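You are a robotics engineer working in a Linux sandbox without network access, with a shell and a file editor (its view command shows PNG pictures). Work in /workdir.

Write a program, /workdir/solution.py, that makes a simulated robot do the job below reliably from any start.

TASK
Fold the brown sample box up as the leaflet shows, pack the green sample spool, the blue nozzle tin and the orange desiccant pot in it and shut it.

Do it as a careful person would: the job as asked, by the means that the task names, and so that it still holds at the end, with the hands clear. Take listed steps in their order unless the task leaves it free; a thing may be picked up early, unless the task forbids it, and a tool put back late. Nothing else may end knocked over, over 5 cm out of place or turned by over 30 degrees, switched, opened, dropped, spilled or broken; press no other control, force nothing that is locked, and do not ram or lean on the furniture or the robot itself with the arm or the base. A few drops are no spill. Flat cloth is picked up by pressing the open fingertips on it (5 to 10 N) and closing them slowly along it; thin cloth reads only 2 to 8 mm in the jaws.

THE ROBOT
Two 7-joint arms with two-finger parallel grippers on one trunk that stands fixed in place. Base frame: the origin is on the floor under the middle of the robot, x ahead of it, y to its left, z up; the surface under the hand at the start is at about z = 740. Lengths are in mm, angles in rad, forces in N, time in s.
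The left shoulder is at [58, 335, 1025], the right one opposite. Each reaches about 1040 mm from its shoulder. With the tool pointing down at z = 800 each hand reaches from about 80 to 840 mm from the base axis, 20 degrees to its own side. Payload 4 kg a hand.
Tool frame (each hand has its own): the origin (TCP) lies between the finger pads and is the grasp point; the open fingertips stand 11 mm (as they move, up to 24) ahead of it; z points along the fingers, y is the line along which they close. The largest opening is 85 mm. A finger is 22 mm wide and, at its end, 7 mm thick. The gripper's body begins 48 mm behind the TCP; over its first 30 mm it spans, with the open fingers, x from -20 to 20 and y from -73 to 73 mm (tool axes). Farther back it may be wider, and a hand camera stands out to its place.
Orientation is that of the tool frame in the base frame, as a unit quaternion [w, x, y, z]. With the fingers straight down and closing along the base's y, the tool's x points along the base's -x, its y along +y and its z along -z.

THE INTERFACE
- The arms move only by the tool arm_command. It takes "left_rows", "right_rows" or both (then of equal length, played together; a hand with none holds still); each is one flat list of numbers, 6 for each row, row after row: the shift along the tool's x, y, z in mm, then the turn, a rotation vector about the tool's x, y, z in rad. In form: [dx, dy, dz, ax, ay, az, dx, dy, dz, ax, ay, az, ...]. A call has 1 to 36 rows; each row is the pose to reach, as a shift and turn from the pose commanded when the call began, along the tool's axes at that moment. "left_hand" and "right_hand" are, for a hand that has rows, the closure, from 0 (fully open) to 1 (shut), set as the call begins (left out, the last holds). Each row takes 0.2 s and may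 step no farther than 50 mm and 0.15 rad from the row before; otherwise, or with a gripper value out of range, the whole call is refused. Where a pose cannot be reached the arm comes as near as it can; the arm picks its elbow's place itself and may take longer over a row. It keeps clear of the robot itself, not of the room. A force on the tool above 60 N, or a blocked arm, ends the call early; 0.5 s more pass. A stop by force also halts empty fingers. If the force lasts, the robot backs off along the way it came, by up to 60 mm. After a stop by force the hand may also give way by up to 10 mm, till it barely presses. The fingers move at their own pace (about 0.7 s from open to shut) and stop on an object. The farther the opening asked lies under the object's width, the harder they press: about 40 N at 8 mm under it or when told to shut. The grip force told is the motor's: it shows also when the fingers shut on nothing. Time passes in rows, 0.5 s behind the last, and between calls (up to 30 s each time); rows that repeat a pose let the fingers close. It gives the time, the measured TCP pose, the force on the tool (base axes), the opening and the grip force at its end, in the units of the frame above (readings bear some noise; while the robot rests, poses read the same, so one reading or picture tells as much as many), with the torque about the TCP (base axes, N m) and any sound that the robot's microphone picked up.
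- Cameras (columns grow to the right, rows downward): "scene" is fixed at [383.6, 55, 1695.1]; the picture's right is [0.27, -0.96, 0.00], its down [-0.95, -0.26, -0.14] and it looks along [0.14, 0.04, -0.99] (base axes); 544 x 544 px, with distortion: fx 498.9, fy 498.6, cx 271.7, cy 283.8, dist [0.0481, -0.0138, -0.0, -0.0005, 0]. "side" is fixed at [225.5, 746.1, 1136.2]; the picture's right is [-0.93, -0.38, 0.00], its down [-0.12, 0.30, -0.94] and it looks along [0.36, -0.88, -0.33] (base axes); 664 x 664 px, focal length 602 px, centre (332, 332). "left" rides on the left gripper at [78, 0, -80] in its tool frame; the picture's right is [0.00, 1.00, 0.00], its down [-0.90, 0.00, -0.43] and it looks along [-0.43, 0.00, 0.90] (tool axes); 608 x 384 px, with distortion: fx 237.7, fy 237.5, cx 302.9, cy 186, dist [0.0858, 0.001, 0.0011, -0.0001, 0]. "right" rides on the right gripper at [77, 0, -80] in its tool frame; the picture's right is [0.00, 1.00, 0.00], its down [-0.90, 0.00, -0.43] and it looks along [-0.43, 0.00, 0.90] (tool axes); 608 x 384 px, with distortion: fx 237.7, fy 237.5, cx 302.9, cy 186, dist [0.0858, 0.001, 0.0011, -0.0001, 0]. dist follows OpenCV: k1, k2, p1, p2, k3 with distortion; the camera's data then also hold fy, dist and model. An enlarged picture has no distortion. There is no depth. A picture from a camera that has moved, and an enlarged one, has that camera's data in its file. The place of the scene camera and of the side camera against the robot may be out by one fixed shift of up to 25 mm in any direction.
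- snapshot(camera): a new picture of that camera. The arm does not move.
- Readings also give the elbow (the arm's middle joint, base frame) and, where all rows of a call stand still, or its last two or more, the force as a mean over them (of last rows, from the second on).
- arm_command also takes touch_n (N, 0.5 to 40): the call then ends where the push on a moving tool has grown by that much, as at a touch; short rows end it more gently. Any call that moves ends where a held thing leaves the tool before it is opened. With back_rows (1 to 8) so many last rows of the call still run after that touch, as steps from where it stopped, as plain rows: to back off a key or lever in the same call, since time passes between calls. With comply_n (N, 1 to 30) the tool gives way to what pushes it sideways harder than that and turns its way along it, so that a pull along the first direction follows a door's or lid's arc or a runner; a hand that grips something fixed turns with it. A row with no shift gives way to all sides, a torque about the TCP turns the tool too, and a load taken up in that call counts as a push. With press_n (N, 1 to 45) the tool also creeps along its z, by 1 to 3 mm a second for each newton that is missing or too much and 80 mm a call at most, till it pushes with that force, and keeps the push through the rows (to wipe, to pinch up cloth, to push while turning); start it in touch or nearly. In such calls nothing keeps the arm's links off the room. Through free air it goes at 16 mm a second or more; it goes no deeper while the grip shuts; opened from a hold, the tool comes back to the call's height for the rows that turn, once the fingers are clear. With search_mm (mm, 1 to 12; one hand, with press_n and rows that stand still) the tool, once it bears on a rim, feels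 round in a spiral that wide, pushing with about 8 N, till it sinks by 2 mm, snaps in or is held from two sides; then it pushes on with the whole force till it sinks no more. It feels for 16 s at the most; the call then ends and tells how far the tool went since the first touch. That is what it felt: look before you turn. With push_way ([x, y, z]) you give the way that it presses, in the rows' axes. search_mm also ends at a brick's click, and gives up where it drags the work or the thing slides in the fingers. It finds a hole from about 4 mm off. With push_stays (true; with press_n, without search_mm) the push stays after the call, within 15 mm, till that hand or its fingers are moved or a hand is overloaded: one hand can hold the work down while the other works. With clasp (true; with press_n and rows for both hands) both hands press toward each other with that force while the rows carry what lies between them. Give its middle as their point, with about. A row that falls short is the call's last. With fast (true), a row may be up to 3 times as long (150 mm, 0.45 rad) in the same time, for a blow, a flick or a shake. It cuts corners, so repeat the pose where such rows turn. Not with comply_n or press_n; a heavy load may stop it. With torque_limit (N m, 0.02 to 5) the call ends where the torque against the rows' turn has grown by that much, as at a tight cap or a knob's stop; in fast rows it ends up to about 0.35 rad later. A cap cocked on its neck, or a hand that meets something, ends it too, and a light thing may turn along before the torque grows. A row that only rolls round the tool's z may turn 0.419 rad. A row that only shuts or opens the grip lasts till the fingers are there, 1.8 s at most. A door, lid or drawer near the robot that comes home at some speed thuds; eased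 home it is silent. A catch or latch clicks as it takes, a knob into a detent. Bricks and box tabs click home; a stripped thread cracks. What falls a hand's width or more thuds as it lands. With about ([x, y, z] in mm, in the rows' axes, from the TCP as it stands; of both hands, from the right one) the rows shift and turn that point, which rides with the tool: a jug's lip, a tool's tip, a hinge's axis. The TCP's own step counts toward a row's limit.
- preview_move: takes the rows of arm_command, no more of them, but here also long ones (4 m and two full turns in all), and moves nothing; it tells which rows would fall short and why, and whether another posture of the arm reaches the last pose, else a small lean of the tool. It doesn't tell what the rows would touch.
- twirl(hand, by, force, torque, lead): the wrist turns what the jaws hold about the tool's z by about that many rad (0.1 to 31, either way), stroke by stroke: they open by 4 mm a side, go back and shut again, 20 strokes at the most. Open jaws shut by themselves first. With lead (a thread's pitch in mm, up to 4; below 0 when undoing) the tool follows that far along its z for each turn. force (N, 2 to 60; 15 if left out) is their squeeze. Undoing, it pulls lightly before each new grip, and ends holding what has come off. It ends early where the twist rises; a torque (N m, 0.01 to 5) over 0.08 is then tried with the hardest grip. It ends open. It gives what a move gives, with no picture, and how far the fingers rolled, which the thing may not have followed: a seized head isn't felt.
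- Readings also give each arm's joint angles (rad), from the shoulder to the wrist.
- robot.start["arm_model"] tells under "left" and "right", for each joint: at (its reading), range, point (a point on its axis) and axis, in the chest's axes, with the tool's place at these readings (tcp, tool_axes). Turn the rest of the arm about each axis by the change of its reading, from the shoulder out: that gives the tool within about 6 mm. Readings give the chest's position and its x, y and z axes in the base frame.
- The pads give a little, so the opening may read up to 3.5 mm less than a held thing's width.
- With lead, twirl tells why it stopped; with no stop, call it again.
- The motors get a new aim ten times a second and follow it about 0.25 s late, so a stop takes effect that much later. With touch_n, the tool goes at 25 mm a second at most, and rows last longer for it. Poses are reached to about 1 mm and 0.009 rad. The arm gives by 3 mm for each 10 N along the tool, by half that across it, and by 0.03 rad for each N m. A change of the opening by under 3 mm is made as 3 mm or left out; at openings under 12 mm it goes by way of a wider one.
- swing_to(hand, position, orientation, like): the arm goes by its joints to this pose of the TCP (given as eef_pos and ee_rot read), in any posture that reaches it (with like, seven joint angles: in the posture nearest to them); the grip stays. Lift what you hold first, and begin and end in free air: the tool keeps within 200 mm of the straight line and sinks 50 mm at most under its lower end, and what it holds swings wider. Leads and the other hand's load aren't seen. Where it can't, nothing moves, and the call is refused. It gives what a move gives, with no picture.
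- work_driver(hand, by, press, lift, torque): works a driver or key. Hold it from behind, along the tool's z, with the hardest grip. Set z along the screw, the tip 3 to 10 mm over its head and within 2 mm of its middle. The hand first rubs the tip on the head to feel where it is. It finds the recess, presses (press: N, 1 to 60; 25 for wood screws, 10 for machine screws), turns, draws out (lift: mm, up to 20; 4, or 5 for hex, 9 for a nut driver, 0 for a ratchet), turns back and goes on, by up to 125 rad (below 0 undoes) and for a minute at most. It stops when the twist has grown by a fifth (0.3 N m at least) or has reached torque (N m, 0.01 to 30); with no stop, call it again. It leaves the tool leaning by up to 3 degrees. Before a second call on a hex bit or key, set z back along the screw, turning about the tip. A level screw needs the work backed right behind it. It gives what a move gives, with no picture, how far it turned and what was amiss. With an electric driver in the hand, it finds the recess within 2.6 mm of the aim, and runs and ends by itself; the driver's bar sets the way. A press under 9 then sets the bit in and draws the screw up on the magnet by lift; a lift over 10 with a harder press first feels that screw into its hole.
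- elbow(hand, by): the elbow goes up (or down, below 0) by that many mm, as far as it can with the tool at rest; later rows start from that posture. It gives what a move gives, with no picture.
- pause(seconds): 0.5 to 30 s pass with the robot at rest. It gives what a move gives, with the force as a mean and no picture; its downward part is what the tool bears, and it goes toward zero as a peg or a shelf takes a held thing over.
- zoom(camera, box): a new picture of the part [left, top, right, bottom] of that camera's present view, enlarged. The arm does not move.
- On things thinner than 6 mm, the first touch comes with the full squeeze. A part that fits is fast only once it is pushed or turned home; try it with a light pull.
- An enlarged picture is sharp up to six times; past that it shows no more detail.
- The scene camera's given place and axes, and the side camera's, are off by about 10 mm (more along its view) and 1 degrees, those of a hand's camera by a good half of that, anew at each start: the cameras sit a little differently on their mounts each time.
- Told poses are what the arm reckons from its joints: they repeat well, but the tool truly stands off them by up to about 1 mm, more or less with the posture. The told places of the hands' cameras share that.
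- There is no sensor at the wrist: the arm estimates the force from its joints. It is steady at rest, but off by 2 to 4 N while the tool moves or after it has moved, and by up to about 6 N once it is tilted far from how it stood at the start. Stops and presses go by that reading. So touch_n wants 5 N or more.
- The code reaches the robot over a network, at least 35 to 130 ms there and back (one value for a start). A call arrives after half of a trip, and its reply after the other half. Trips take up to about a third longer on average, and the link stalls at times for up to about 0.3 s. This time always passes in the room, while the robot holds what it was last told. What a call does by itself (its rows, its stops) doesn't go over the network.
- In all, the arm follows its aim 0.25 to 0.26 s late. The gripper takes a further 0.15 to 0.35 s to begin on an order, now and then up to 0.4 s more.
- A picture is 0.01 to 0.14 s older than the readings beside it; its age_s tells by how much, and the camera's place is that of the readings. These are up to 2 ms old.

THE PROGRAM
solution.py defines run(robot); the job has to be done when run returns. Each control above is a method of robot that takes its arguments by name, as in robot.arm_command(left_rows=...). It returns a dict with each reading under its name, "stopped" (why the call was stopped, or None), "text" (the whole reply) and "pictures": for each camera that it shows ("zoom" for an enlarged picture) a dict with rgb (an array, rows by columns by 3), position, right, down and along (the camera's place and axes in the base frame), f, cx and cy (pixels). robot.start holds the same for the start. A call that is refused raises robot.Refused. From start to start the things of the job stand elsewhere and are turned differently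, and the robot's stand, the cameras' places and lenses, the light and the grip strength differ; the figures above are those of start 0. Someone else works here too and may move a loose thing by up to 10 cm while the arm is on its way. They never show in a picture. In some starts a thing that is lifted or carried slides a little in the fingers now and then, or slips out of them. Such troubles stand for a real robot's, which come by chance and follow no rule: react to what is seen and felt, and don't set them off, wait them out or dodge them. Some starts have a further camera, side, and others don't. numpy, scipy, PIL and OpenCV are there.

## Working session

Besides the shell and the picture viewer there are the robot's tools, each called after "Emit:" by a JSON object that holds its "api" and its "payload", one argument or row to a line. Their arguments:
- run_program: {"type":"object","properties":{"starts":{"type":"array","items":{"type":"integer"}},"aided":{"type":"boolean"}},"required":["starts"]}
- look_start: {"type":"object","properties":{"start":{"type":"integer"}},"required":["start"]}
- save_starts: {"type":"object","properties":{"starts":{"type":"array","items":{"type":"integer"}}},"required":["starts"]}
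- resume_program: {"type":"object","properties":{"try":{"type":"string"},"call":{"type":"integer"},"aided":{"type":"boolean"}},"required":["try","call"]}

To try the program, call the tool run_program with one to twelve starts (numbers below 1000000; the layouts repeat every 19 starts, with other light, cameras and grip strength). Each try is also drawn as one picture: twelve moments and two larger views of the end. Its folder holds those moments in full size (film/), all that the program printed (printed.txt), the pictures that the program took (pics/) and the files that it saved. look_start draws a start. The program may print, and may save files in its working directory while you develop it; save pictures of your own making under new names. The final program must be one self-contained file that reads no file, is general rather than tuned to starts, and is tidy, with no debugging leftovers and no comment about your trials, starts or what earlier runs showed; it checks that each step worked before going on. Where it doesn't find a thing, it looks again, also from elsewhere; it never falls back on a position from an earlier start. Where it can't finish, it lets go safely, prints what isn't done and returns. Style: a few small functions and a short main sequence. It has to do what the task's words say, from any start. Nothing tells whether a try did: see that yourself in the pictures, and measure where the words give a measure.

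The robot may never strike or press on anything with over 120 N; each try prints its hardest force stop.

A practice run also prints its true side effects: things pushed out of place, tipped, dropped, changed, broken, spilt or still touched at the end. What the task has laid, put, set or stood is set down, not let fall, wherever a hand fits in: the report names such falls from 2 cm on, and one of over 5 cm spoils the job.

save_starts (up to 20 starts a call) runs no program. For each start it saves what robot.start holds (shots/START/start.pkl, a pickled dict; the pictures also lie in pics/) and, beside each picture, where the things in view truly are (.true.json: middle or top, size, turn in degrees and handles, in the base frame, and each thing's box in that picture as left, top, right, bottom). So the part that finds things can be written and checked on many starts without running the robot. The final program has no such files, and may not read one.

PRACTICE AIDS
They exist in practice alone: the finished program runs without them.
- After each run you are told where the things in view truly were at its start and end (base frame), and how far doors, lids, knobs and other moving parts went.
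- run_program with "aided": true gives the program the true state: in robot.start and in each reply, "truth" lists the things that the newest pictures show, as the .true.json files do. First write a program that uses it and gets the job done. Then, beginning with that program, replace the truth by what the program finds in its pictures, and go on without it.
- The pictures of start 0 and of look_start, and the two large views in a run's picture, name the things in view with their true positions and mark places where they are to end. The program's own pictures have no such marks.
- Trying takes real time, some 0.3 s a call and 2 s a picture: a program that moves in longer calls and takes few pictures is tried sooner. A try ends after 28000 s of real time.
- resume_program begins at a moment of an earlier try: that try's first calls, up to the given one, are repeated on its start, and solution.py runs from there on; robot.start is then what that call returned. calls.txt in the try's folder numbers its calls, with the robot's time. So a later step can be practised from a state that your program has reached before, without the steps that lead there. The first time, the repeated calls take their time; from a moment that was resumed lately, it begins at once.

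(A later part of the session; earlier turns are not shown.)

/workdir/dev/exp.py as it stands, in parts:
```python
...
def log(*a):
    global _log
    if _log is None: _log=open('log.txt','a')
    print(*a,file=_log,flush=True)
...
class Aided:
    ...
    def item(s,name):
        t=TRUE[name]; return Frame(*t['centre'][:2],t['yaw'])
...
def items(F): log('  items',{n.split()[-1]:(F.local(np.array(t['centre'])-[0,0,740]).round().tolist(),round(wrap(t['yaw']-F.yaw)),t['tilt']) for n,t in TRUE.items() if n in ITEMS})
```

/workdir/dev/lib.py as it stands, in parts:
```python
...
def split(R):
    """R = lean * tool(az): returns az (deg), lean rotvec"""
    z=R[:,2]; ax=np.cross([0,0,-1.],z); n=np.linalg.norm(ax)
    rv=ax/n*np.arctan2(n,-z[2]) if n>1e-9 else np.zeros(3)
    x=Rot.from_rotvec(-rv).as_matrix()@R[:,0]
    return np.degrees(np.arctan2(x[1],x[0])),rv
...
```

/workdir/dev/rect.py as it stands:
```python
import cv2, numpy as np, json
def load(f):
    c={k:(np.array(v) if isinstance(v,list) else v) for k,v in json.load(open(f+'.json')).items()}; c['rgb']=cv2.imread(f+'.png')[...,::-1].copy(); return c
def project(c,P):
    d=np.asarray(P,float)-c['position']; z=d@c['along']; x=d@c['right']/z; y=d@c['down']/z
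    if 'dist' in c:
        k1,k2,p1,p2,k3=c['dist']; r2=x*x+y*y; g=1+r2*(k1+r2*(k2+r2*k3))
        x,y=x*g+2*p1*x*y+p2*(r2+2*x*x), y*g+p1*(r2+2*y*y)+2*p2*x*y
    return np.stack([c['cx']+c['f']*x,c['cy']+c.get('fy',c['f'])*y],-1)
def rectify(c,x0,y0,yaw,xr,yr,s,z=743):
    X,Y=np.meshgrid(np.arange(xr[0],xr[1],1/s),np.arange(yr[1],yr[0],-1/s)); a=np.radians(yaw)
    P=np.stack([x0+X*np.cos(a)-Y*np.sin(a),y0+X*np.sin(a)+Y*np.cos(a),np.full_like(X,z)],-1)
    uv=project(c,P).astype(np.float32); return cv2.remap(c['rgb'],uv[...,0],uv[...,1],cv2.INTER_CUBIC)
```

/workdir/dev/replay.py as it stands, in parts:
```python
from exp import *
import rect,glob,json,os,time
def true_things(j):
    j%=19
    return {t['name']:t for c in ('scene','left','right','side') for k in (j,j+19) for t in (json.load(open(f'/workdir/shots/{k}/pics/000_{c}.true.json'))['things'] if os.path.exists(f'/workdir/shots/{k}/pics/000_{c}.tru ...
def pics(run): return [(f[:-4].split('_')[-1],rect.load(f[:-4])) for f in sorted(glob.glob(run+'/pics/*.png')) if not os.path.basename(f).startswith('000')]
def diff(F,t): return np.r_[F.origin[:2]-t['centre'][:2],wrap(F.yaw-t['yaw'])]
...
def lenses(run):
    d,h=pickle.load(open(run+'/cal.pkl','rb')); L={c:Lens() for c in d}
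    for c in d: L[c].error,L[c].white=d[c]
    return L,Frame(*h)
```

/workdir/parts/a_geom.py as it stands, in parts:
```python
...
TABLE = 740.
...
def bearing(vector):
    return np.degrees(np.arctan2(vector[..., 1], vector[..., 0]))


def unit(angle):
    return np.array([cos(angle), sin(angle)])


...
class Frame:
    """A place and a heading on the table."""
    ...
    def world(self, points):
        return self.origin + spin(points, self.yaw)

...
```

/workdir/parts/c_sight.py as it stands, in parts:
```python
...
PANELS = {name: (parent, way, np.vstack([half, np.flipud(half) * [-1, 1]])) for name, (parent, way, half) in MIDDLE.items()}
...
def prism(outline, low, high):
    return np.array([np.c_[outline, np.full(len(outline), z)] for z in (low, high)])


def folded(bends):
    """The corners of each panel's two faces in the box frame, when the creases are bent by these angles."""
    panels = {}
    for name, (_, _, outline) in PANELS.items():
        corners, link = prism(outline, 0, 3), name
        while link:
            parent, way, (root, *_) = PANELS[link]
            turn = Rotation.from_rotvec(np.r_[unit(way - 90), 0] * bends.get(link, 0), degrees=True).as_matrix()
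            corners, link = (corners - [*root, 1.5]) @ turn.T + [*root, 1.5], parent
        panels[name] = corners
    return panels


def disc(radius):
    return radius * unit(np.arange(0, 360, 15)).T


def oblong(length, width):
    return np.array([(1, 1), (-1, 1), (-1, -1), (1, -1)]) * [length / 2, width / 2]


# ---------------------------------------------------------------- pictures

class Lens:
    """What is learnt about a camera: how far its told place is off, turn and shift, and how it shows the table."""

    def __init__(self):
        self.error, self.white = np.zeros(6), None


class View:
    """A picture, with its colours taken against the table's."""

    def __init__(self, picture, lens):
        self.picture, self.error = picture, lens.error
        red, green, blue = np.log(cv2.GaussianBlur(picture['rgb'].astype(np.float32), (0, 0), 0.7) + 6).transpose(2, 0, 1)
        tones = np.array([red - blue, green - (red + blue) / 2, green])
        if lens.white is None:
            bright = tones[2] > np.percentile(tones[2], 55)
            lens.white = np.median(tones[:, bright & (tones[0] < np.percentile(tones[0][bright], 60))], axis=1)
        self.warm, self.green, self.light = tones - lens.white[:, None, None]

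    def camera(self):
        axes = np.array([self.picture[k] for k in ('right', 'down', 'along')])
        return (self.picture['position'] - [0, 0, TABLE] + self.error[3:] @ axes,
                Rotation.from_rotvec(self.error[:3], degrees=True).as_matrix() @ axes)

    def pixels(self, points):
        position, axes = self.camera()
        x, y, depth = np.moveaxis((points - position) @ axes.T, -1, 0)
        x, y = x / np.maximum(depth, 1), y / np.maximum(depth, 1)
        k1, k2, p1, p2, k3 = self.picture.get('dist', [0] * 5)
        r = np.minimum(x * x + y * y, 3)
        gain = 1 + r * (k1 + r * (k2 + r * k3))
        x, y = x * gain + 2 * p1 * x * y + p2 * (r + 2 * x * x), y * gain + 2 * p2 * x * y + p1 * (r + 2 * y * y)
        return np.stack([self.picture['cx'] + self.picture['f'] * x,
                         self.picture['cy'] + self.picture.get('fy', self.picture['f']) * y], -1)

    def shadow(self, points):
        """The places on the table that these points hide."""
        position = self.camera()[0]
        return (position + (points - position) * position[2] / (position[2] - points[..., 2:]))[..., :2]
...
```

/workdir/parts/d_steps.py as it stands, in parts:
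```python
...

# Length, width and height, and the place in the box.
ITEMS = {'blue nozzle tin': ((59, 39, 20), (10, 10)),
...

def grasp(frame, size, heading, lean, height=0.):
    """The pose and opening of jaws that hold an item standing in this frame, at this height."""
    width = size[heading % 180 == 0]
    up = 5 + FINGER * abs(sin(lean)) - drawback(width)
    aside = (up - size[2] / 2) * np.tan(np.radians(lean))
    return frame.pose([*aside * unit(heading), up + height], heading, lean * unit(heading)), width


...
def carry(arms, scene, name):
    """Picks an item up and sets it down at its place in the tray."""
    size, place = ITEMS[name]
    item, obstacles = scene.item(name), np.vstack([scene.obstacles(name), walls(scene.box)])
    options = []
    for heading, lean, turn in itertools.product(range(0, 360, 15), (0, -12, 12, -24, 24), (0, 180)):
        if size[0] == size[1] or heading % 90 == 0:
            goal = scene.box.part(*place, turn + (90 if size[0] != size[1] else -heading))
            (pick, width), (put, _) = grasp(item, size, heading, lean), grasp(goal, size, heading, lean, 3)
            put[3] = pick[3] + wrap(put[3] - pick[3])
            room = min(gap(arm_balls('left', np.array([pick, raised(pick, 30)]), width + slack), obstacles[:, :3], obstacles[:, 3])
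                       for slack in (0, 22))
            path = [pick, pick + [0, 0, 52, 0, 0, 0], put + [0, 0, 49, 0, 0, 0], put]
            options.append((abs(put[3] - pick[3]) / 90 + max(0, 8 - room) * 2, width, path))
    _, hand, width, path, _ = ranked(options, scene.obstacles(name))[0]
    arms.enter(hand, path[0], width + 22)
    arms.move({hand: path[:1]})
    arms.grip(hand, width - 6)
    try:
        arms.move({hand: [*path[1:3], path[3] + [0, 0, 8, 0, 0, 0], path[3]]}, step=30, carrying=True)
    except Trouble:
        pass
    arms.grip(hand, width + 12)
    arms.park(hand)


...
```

View /tmp/a.png

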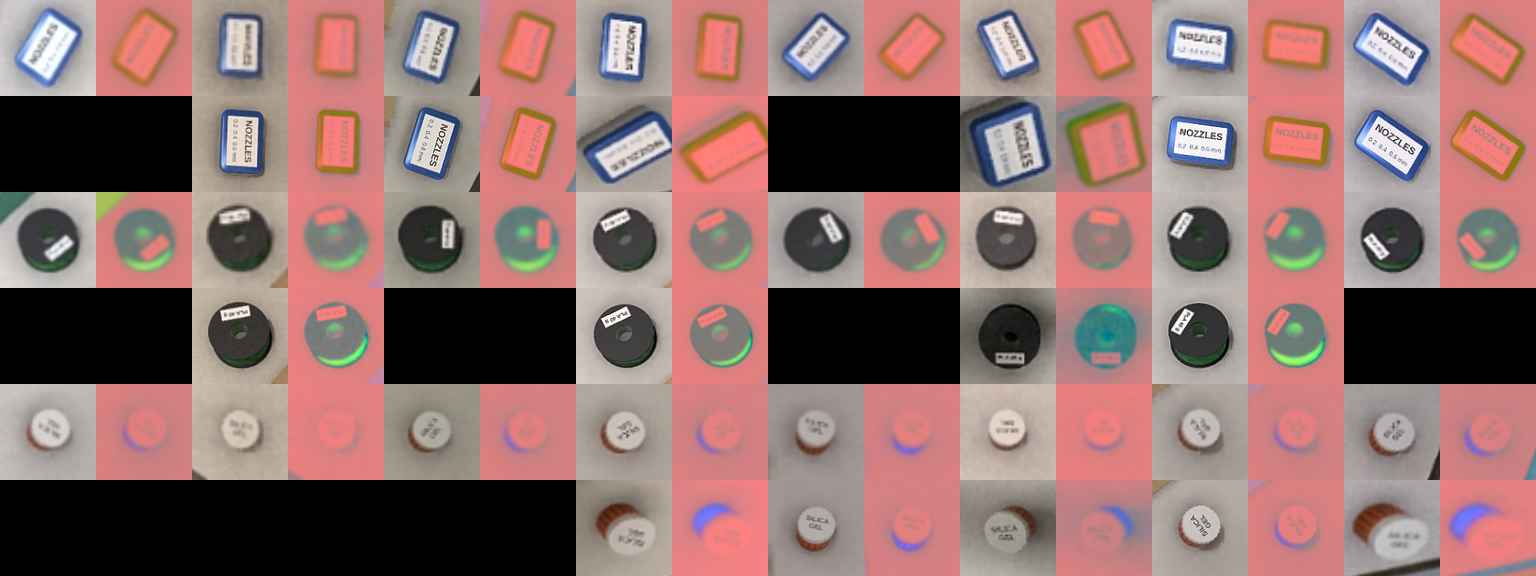

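```bash
cd /workdir && python - <<'E'
s=open('parts/c_sight.py').read()
head=s[:s.index('# ---------------------------------------------------------------- pictures')]
head=head.replace('''    panels = {}
    for name, (_, _, outline) in PANELS.items():
        corners, link = prism(outline, 0, 3), name
        while link:
            parent, way, (root, *_) = PANELS[link]
            turn = Rotation.from_rotvec(np.r_[unit(way - 90), 0] * bends.get(link, 0), degrees=True).as_matrix()
            corners, link = (corners - [*root, 1.5]) @ turn.T + [*root, 1.5], parent
        panels[name] = corners
    return panels
''','''    moves, panels = {None: (np.eye(3), 0)}, {}
    for name, (parent, way, outline) in PANELS.items():
        (axes, shift), root = moves[parent], np.append(outline[0], 1.5)
        turn = cv2.Rodrigues(np.append(unit(way - 90), 0) * np.radians(bends.get(name, 0)))[0]
        axes, shift = moves[name] = axes @ turn, shift + axes @ (root - turn @ root)
        panels[name] = prism(outline, 0, 3) @ axes.T + shift
    return panels
''').replace('''    return np.array([np.c_[outline, np.full(len(outline), z)] for z in (low, high)])''',
'''    return np.array([np.column_stack([outline, [z] * len(outline)]) for z in (low, high)])''')
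body='''# ---------------------------------------------------------------- pictures

GRAIN = 2.          # the size of a pixel in a plan of the table


class Lens:
    """What is learnt about a camera: how far its told place is off, turn and shift, and how it shows the table."""

    def __init__(self):
        self.error, self.white = np.zeros(6), None


class View:
    """A picture, as its warmth, greenness and light against the table's, and a mask of what is known in it."""

    def __init__(self, picture, lens):
        red, green, blue = cv2.split(np.log(cv2.GaussianBlur(np.float32(picture['rgb']), (0, 0), 0.7) + 6))
        tones = np.dstack([red - blue, green - (red + blue) / 2, green])
        if lens.white is None:
            bright = tones[green > np.percentile(green, 55)]
            lens.white = np.median(bright[bright[:, 0] < np.percentile(bright[:, 0], 60)], axis=0)
        self.picture, self.error, self.tones, self.known = picture, lens.error, tones - lens.white, 0 * green

    def camera(self):
        axes = np.array([self.picture[k] for k in ('right', 'down', 'along')])
        return (self.picture['position'] - [0, 0, TABLE] + self.error[3:] @ axes,
                cv2.Rodrigues(np.radians(self.error[:3]))[0] @ axes)

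    def pixels(self, points):
        position, axes = self.camera()
        x, y, depth = np.moveaxis((points - position) @ axes.T, -1, 0)
        x, y = x / np.maximum(depth, 1), y / np.maximum(depth, 1)
        k1, k2, p1, p2, k3 = self.picture.get('dist', [0] * 5)
        r = np.minimum(x * x + y * y, 3)
        gain = 1 + r * (k1 + r * (k2 + r * k3))
        x, y = x * gain + 2 * p1 * x * y + p2 * (r + 2 * x * x), y * gain + 2 * p2 * x * y + p1 * (r + 2 * y * y)
        return np.stack([self.picture['cx'] + self.picture['f'] * x,
                         self.picture['cy'] + self.picture.get('fy', self.picture['f']) * y], -1)

    def shadow(self, points):
        """The places on the table that these points hide."""
        position = self.camera()[0]
        return (position + (points - position) * position[2] / (position[2] - points[..., 2:]))[..., :2]

    def plan(self, likeness, middle, reach):
        """A likeness, and what is known, laid flat on the table round middle, with x along the rows."""
        steps = GRAIN * np.arange(-(reach // GRAIN), reach // GRAIN + 1)
        x, y = np.meshgrid(middle[0] + steps, middle[1] + steps)
        pixels = self.pixels(np.dstack([x, y, 0 * x]))
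        return likeness(*cv2.split(sample(self.tones, pixels))), sample(self.known, pixels)

    def cover(self, frame, solids):
        """A mask of what these solids hide."""
        mask = 0 * self.known
        for corners in solids:
            paint(mask, self.pixels(frame.world(corners)), 1)
        return mask


def sample(image, pixels):
    return cv2.remap(image, np.float32(pixels), None, cv2.INTER_LINEAR)


def paint(canvas, corners, value):
    hull = cv2.convexHull(np.int32(np.round(corners.reshape(-1, 2) * 16)))
    cv2.fillConvexPoly(canvas, hull, value, shift=4)


def morph(plan, operation, mm):
    size = int(mm / GRAIN) | 1
    return cv2.morphologyEx(plan, operation, cv2.getStructuringElement(cv2.MORPH_ELLIPSE, (size, size)))


def ramp(values, none, full):
    return np.clip((values - none) / (full - none), 0, 1)


def brown(warm, green, light):
    return ramp(warm, 0.14, 0.32) * ramp(warm, 1., 0.8) * ramp(light, -2.2, -1.8)


def blue(warm, green, light):
    return morph(ramp(warm, -0.25, -0.5), cv2.MORPH_CLOSE, 38)


def black(warm, green, light):
    dark = ramp(morph(light, cv2.MORPH_BLACKHAT, 74), 0.3, 0.7) * ramp(warm, 0.25, 0.1)
    return morph(dark, cv2.MORPH_CLOSE, 18)


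def lettered(warm, green, light):
    detail = ramp(morph(light, cv2.MORPH_GRADIENT, 4), 0.07, 0.14)
    return morph(detail, cv2.MORPH_CLOSE, 14) * (1 - brown(warm, green, light))


def bare(warm, green, light):
    return np.float32((morph(light, cv2.MORPH_GRADIENT, 4) < 0.15) & (abs(warm) < 0.14) & (green < 0.1) & (light > -0.55))


def stencil(view, frame, solids, reach):
    """Weights that compare the plan of these solids with a rim round them."""
    half = int(reach // GRAIN)
    inside = np.zeros((2 * half + 1, 2 * half + 1), np.float32)
    for corners in solids:
        paint(inside, (view.shadow(frame.world(corners)) - frame.origin[:2]) / GRAIN + half, 1)
    rim = morph(inside, cv2.MORPH_DILATE, 18) - inside
    return inside / max(inside.sum(), 1) - rim / max(rim.sum(), 1)


def match(view, likeness, solids, middle, stray, yaws):
    """The frame within stray of middle in which the solids best cover the likeness, and how well, up to 1."""
    reach = max(np.linalg.norm(view.shadow(middle + c) - middle[:2], axis=-1).max() for c in solids) + 30
    plan, known = view.plan(likeness, middle, reach + stray)
    found = []
    for yaw in yaws:
        scores = cv2.matchTemplate(plan * (1 - known), stencil(view, Frame(*middle[:2], yaw), solids, reach), cv2.TM_CCORR)
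        _, score, _, place = cv2.minMaxLoc(scores)
        found.append((Frame(*middle[:2] + GRAIN * np.subtract(place, len(scores) // 2), yaw), score))
    return max(found, key=lambda entry: entry[1])


def outline_hits(view, frame, panels, reach):
    """Points on the box's outline, the outward normal at each in the picture, and where along it the card ends."""
    points, aheads = [], []
    for corners in panels:
        for a, b in zip(corners.swapaxes(0, 1), np.roll(corners, -1, 1).swapaxes(0, 1)):
            length = np.linalg.norm(b[0] - a[0])
            for t in np.arange(3, length - 2, 5):
                points.append(a + (b - a) * t / length)
                aheads.append(points[-1][0] + (b - a)[0] / length)
    points = np.array(points)
    faces = view.pixels(frame.world(points))
    normals = unit(bearing(view.pixels(frame.world(aheads)) - faces[:, 0]) + 90).T
    across = lambda image, middles, steps: sample(image, middles[:, None] + normals[:, None] * np.c_[steps])
    beside = across(view.cover(frame, panels), faces.mean(1), [-5, -3, 3, 5]) @ [0.5, 0.5, -0.5, -0.5]
    normals *= np.sign(beside)[:, None]
    outer = np.arange(len(points)), np.einsum('nfk,nk->nf', faces, normals).argmax(1)
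    steps = np.arange(-reach - 1, reach + 1.1, 0.25)
    warm = np.clip(across(view.tones, faces[outer], steps)[..., 0], -0.1, 0.7)
    drop = warm[:, :-8] - warm[:, 8:]
    peak = np.maximum(drop - 0.7 * drop.max(1, keepdims=True), 0)
    ends = peak @ steps[4:-4] / (peak.sum(1) + 1e-9)
    within, beyond = across(view.tones, faces[outer] + normals * ends[:, None], [-3, 3]).transpose(1, 2, 0)
    good = (abs(beside) > 0.9) & (drop.max(1) > 0.12) & (brown(*within) > 0.5) & beyond.any(0)
    return points[outer][good], normals[good], (np.sum(faces[outer] * normals, 1) + ends)[good]


CAMERA_ERROR = np.array([1, 1, 1, 12, 12, 12])      # how far a camera is usually off


def fit_box(views, frame, bends, errors=()):
    """The frame that lays the box's outline on the views, and how many points agree; errors are fitted with it."""
    def misses(guess):
        for error, values in zip(errors, guess[3:].reshape(-1, 6)):
            error[:] = values
        return np.concatenate([np.sum(view.pixels(Frame(*guess[:3]).world(points)) * normals, 1) - ends
                               for view, (points, normals, ends) in zip(views, hits)])

    def costs(guess):
        miss = misses(guess)
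        return np.r_[miss / np.hypot(1, 4 * miss / reach) ** 0.75, (guess[:3] - start) / 50,
                     3 * (guess[3:].reshape(-1, 6) / CAMERA_ERROR).ravel()]

    start = np.r_[frame.origin[:2], frame.yaw]
    guess = np.concatenate([start, *errors])
    for reach in (12, 8, 5, 3, 2) if errors else (8, 4, 2):
        hits = [outline_hits(view, Frame(*guess[:3]), folded(bends).values(), reach) for view in views]
        guess = least_squares(costs, guess).x
    return Frame(*guess[:3]), np.sum(abs(misses(guess)) < 1)


# Each item's length, width and height, its place in the box, its likeness, and the shape of that.
Item = namedtuple('Item', 'size place likeness shape')
ITEMS = {'blue nozzle tin': Item((59, 39, 20), (10, 10), blue, prism(oblong(58, 38), 10, 20)),
         'green sample spool': Item((56, 56, 24), (-45, 10), black, prism(disc(28), 0, 24)),
         'orange desiccant pot': Item((35, 35, 28), (54, 10), lettered, prism(disc(18.5), 0, 28))}


def find_item(view, item, middle, stray):
    """The item's frame within stray of middle, or None; it is then known in the view."""
    yaws = range(0, 180, 3) if item.size[0] != item.size[1] else [0]
    frame, _ = match(view, item.likeness, [item.shape], middle, stray, yaws[::4])
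    frame, score = match(view, item.likeness, [item.shape], frame.origin, 16, yaws)
    frame.score = score
    if score > 0.45:
        view.known = np.maximum(view.known, view.cover(frame, [item.shape * [1.2, 1.2, 1]]))
        return frame


def clear_top(view, box):
    """The corners of the oblong of table round the flat blank on which nothing but the items stands."""
    view.known = np.maximum(view.known, view.cover(box, folded({}).values()))
    plan, known = view.plan(bare, box.origin, 500)
    clear = morph(np.maximum(plan, morph(known, cv2.MORPH_DILATE, 18)), cv2.MORPH_CLOSE, 4)
    clear, middle = cv2.morphologyEx(clear, cv2.MORPH_OPEN, np.ones((31, 31))), len(clear) // 2
    run = lambda shares: middle + np.array([-np.argmax(np.r_[shares[middle::-1], 0] < 0.8),
                                            np.argmax(np.r_[shares[middle:], 0] < 0.8)])
    rows = run(clear[:, middle - 10:middle + 50].mean(1))
    columns = run(clear[slice(*rows)].mean(0))
    rows = run(clear[:, slice(*columns)].mean(1))
    return box.origin[:2] + GRAIN * (np.c_[columns, rows] - middle)
'''
open('parts/c_sight.py','w').write(head+body)
s=open('parts/a_geom.py').read()
open('parts/a_geom.py','w').write(s.replace('import re\n','import re\nfrom collections import namedtuple\n'))
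s=open('parts/d_steps.py').read()
s=s[:s.index('# Length, width and height, and the place in the box.')]+s[s.index('def grasp('):]
open('parts/d_steps.py','w').write(s.replace("size, place = ITEMS[name]","size, place = ITEMS[name][:2]"))
E
cat > /tmp/t.py <<'E'
import sys; sys.path.insert(0,'/workdir/dev')
from replay import *
for run in sorted(glob.glob('/workdir/runs/06[3-9]*')):
    j=int(run.split('start')[1]); L,H=lenses(run); T=true_things(j); V=[View(p,L[c]) for c,p in pics(run)]; t=time.time()
    o=[]
    for n,it in ITEMS.items():
        f=find_item(V[0],it,H.world([0,55,0]),400); o.append(f and (diff(f,T[n])[:3 if 'tin' in n else 2],round(f.score,2)))
    t1=time.time(); top=clear_top(V[0],H)
    print(j,*o,top.ravel()-np.tile(T['yellow cloth']['centre'][:2],2) if 'yellow cloth' in T else top.ravel(),top[1,0].round(),f'{t1-t:.1f} {time.time()-t1:.1f}')
    o=[]
    for v in V[2:]:
        for n,it in ITEMS.items():
            p=np.r_[T[n]['centre'][:2],0]; u=v.pixels(p)
            if 60<u[0]<550 and 25<u[1]<230:
                f=find_item(v,it,p,16); o.append((n[-3:],f and (diff(f,T[n])[:2].round().tolist(),round(f.score,2))))
    print('    ',*o)
E
python /tmp/t.py
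```

```text
19 (array([0.2, 1.2, 2. ]), 0.87) (array([ 1.2, -0.8]), 0.91) (array([0.2, 0.2]), 0.78) [-252.8 -791.7  259.2 -201.7] 821.0 0.1 0.0
     ('ool', ([0.0, -2.0], 0.58)) ('ool', ([0.0, 0.0], 0.86))
20 (array([  0.8,   1.2, 179. ]), 0.56) (array([ 0.8, -0.8]), 0.88) (array([ 2.8, -2.8]), 0.72) [ 310.  -261.4  802.   328.6] 802.0 0.1 0.0
     ('ool', ([2.0, 0.0], 0.92))
21 (array([   0.3,    2.4, -179. ]), 0.9) (array([0.3, 1.4]), 0.93) (array([-3.7,  1.4]), 0.76) [ 408.4 -208.4  902.4  379.6] 902.0 0.1 0.0
     ('ool', ([-2.0, 0.0], 0.85)) ('tin', None) ('pot', ([-4.0, 4.0], 0.6))
22 (array([ -0.6,   2.5, 179. ]), 0.9) (array([ 1.4, -0.5]), 0.92) (array([-1.6,  0.5]), 0.78) [ 409.4 -259.7  927.4  326.3] 927.0 0.1 0.0
     ('ool', ([2.0, 0.0], 0.8)) ('pot', None) ('tin', ([2.0, -2.0], 0.64)) ('pot', ([0.0, 0.0], 0.75)) ('tin', ([2.0, -2.0], 0.52)) ('pot', ([-2.0, 4.0], 0.62))
23 (array([   0.3,    1.7, -179. ]), 0.89) (array([-1.7, -1.3]), 0.92) (array([-2.7,  2.7]), 0.75) [ 457.9 -309.2  951.9  276.8] 952.0 0.1 0.0
     ('ool', ([0.0, 0.0], 0.74)) ('ool', ([2.0, 0.0], 0.93)) ('tin', ([0.0, -2.0], 0.66)) ('pot', ([-2.0, 2.0], 0.72))
27 (array([   2.4,    0.9, -179. ]), 0.88) (array([1.4, 0.9]), 0.92) (array([0.4, 0.9]), 0.85) [ 309.5 -359.1  813.5  230.9] 813.0 0.1 0.0
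     ('ool', ([0.0, 2.0], 0.9)) ('pot', ([0.0, 4.0], 0.75)) ('tin', ([0.0, 2.0], 0.69)) ('tin', ([0.0, 2.0], 0.86)) ('ool', ([0.0, 2.0], 0.84)) ('pot', ([8.0, -6.0], 0.48)) ('tin', ([0.0, 2.0], 0.82)) ('ool', ([2.0, 0.0], 0.83)) ('pot', ([4.0, 2.0], 0.65))
32 (array([   2.7,    1.2, -180. ]), 0.92) (array([0.7, 1.2]), 0.93) (array([-1.3,  2.2]), 0.7) [ 359.7 -160.   863.7  430. ] 864.0 0.1 0.0
     ('tin', None) ('pot', ([-2.0, 2.0], 0.49)) ('tin', ([0.0, 0.0], 0.82)) ('pot', ([-4.0, 2.0], 0.68)) ('tin', ([-2.0, 2.0], 0.62)) ('pot', ([-2.0, 4.0], 0.61))
35 (array([  -1.8,    1.3, -180. ]), 0.91) (array([-0.8, -1.7]), 0.93) (array([-4.8,  0.3]), 0.72) [ 256.9 -262.2  742.9  327.8] 743.0 0.1 0.0
     ('tin', ([-2.0, 0.0], 0.8)) ('pot', ([-4.0, 2.0], 0.58)) ('tin', ([-2.0, 0.0], 0.81)) ('pot', ([-4.0, 2.0], 0.58))
```

```bash
cd /workdir && cat > /tmp/t.py <<'E'
import sys; sys.path.insert(0,'/workdir/dev')
from replay import *
R={n:[] for n in ITEMS}
for j in range(38):
    s=pickle.load(open(f'/workdir/shots/{j}/start.pkl','rb')); T=true_things(j); v=View(s['pictures']['scene'],Lens())
    b=T['brown sample box']; H=Frame(*b['centre'][:2],b['yaw'])
    for n,it in ITEMS.items():
        p=np.r_[T[n]['centre'][:2],0]; yaws=range(0,180,6) if 'tin' in n else [0]
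        f,sc=match(v,it.likeness,[it.shape],p,40,yaws); v.known=np.maximum(v.known,v.cover(f,[it.shape*[1.2,1.2,1]]))
        g,s2=match(v,it.likeness,[it.shape],H.world([0,55,0]),400,yaws)
        R[n].append((round(sc,2),j,round(s2,2),g.origin[:2].round().tolist()))
for n in R:
    print(n,[r[:2] for r in sorted(R[n])[:14]]); print('   false',[r[1:] for r in sorted(R[n],key=lambda r:-r[2])[:7]])
E
python /tmp/t.py
```

```text
blue nozzle tin [(0.13, 33), (0.2, 20), (0.47, 26), (0.51, 34), (0.52, 14), (0.55, 12), (0.72, 25), (0.74, 11), (0.78, 16), (0.81, 10), (0.82, 4), (0.84, 1), (0.84, 13), (0.84, 19)]
   false [(23, 0.35, [538.0, 379.0]), (22, 0.34, [454.0, 368.0]), (5, 0.32, [427.0, 344.0]), (2, 0.29, [462.0, 394.0]), (26, 0.28, [825.0, 294.0]), (30, 0.28, [401.0, 335.0]), (37, 0.28, [393.0, 435.0])]
green sample spool [(0.39, 33), (0.43, 14), (0.55, 5), (0.59, 35), (0.62, 23), (0.65, 32), (0.66, 20), (0.67, 12), (0.72, 10), (0.73, 18), (0.74, 31), (0.75, 7), (0.76, 15), (0.77, 0)]
   false [(35, 0.77, [470.0, -394.0]), (25, 0.72, [490.0, 375.0]), (0, 0.71, [434.0, -255.0]), (28, 0.7, [600.0, 525.0]), (33, 0.69, [510.0, -320.0]), (6, 0.67, [624.0, -289.0]), (20, 0.67, [483.0, -270.0])]
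orange desiccant pot [(0.4, 12), (0.43, 11), (0.44, 35), (0.5, 30), (0.5, 31), (0.53, 32), (0.61, 16), (0.64, 14), (0.65, 29), (0.66, 34), (0.67, 4), (0.67, 33), (0.69, 18), (0.71, 2)]
   false [(12, 0.6, [527.0, 408.0]), (33, 0.58, [586.0, 270.0]), (17, 0.57, [603.0, 375.0]), (5, 0.56, [333.0, -10.0]), (16, 0.56, [598.0, -34.0]), (32, 0.56, [563.0, 265.0]), (37, 0.56, [501.0, 377.0])]
```

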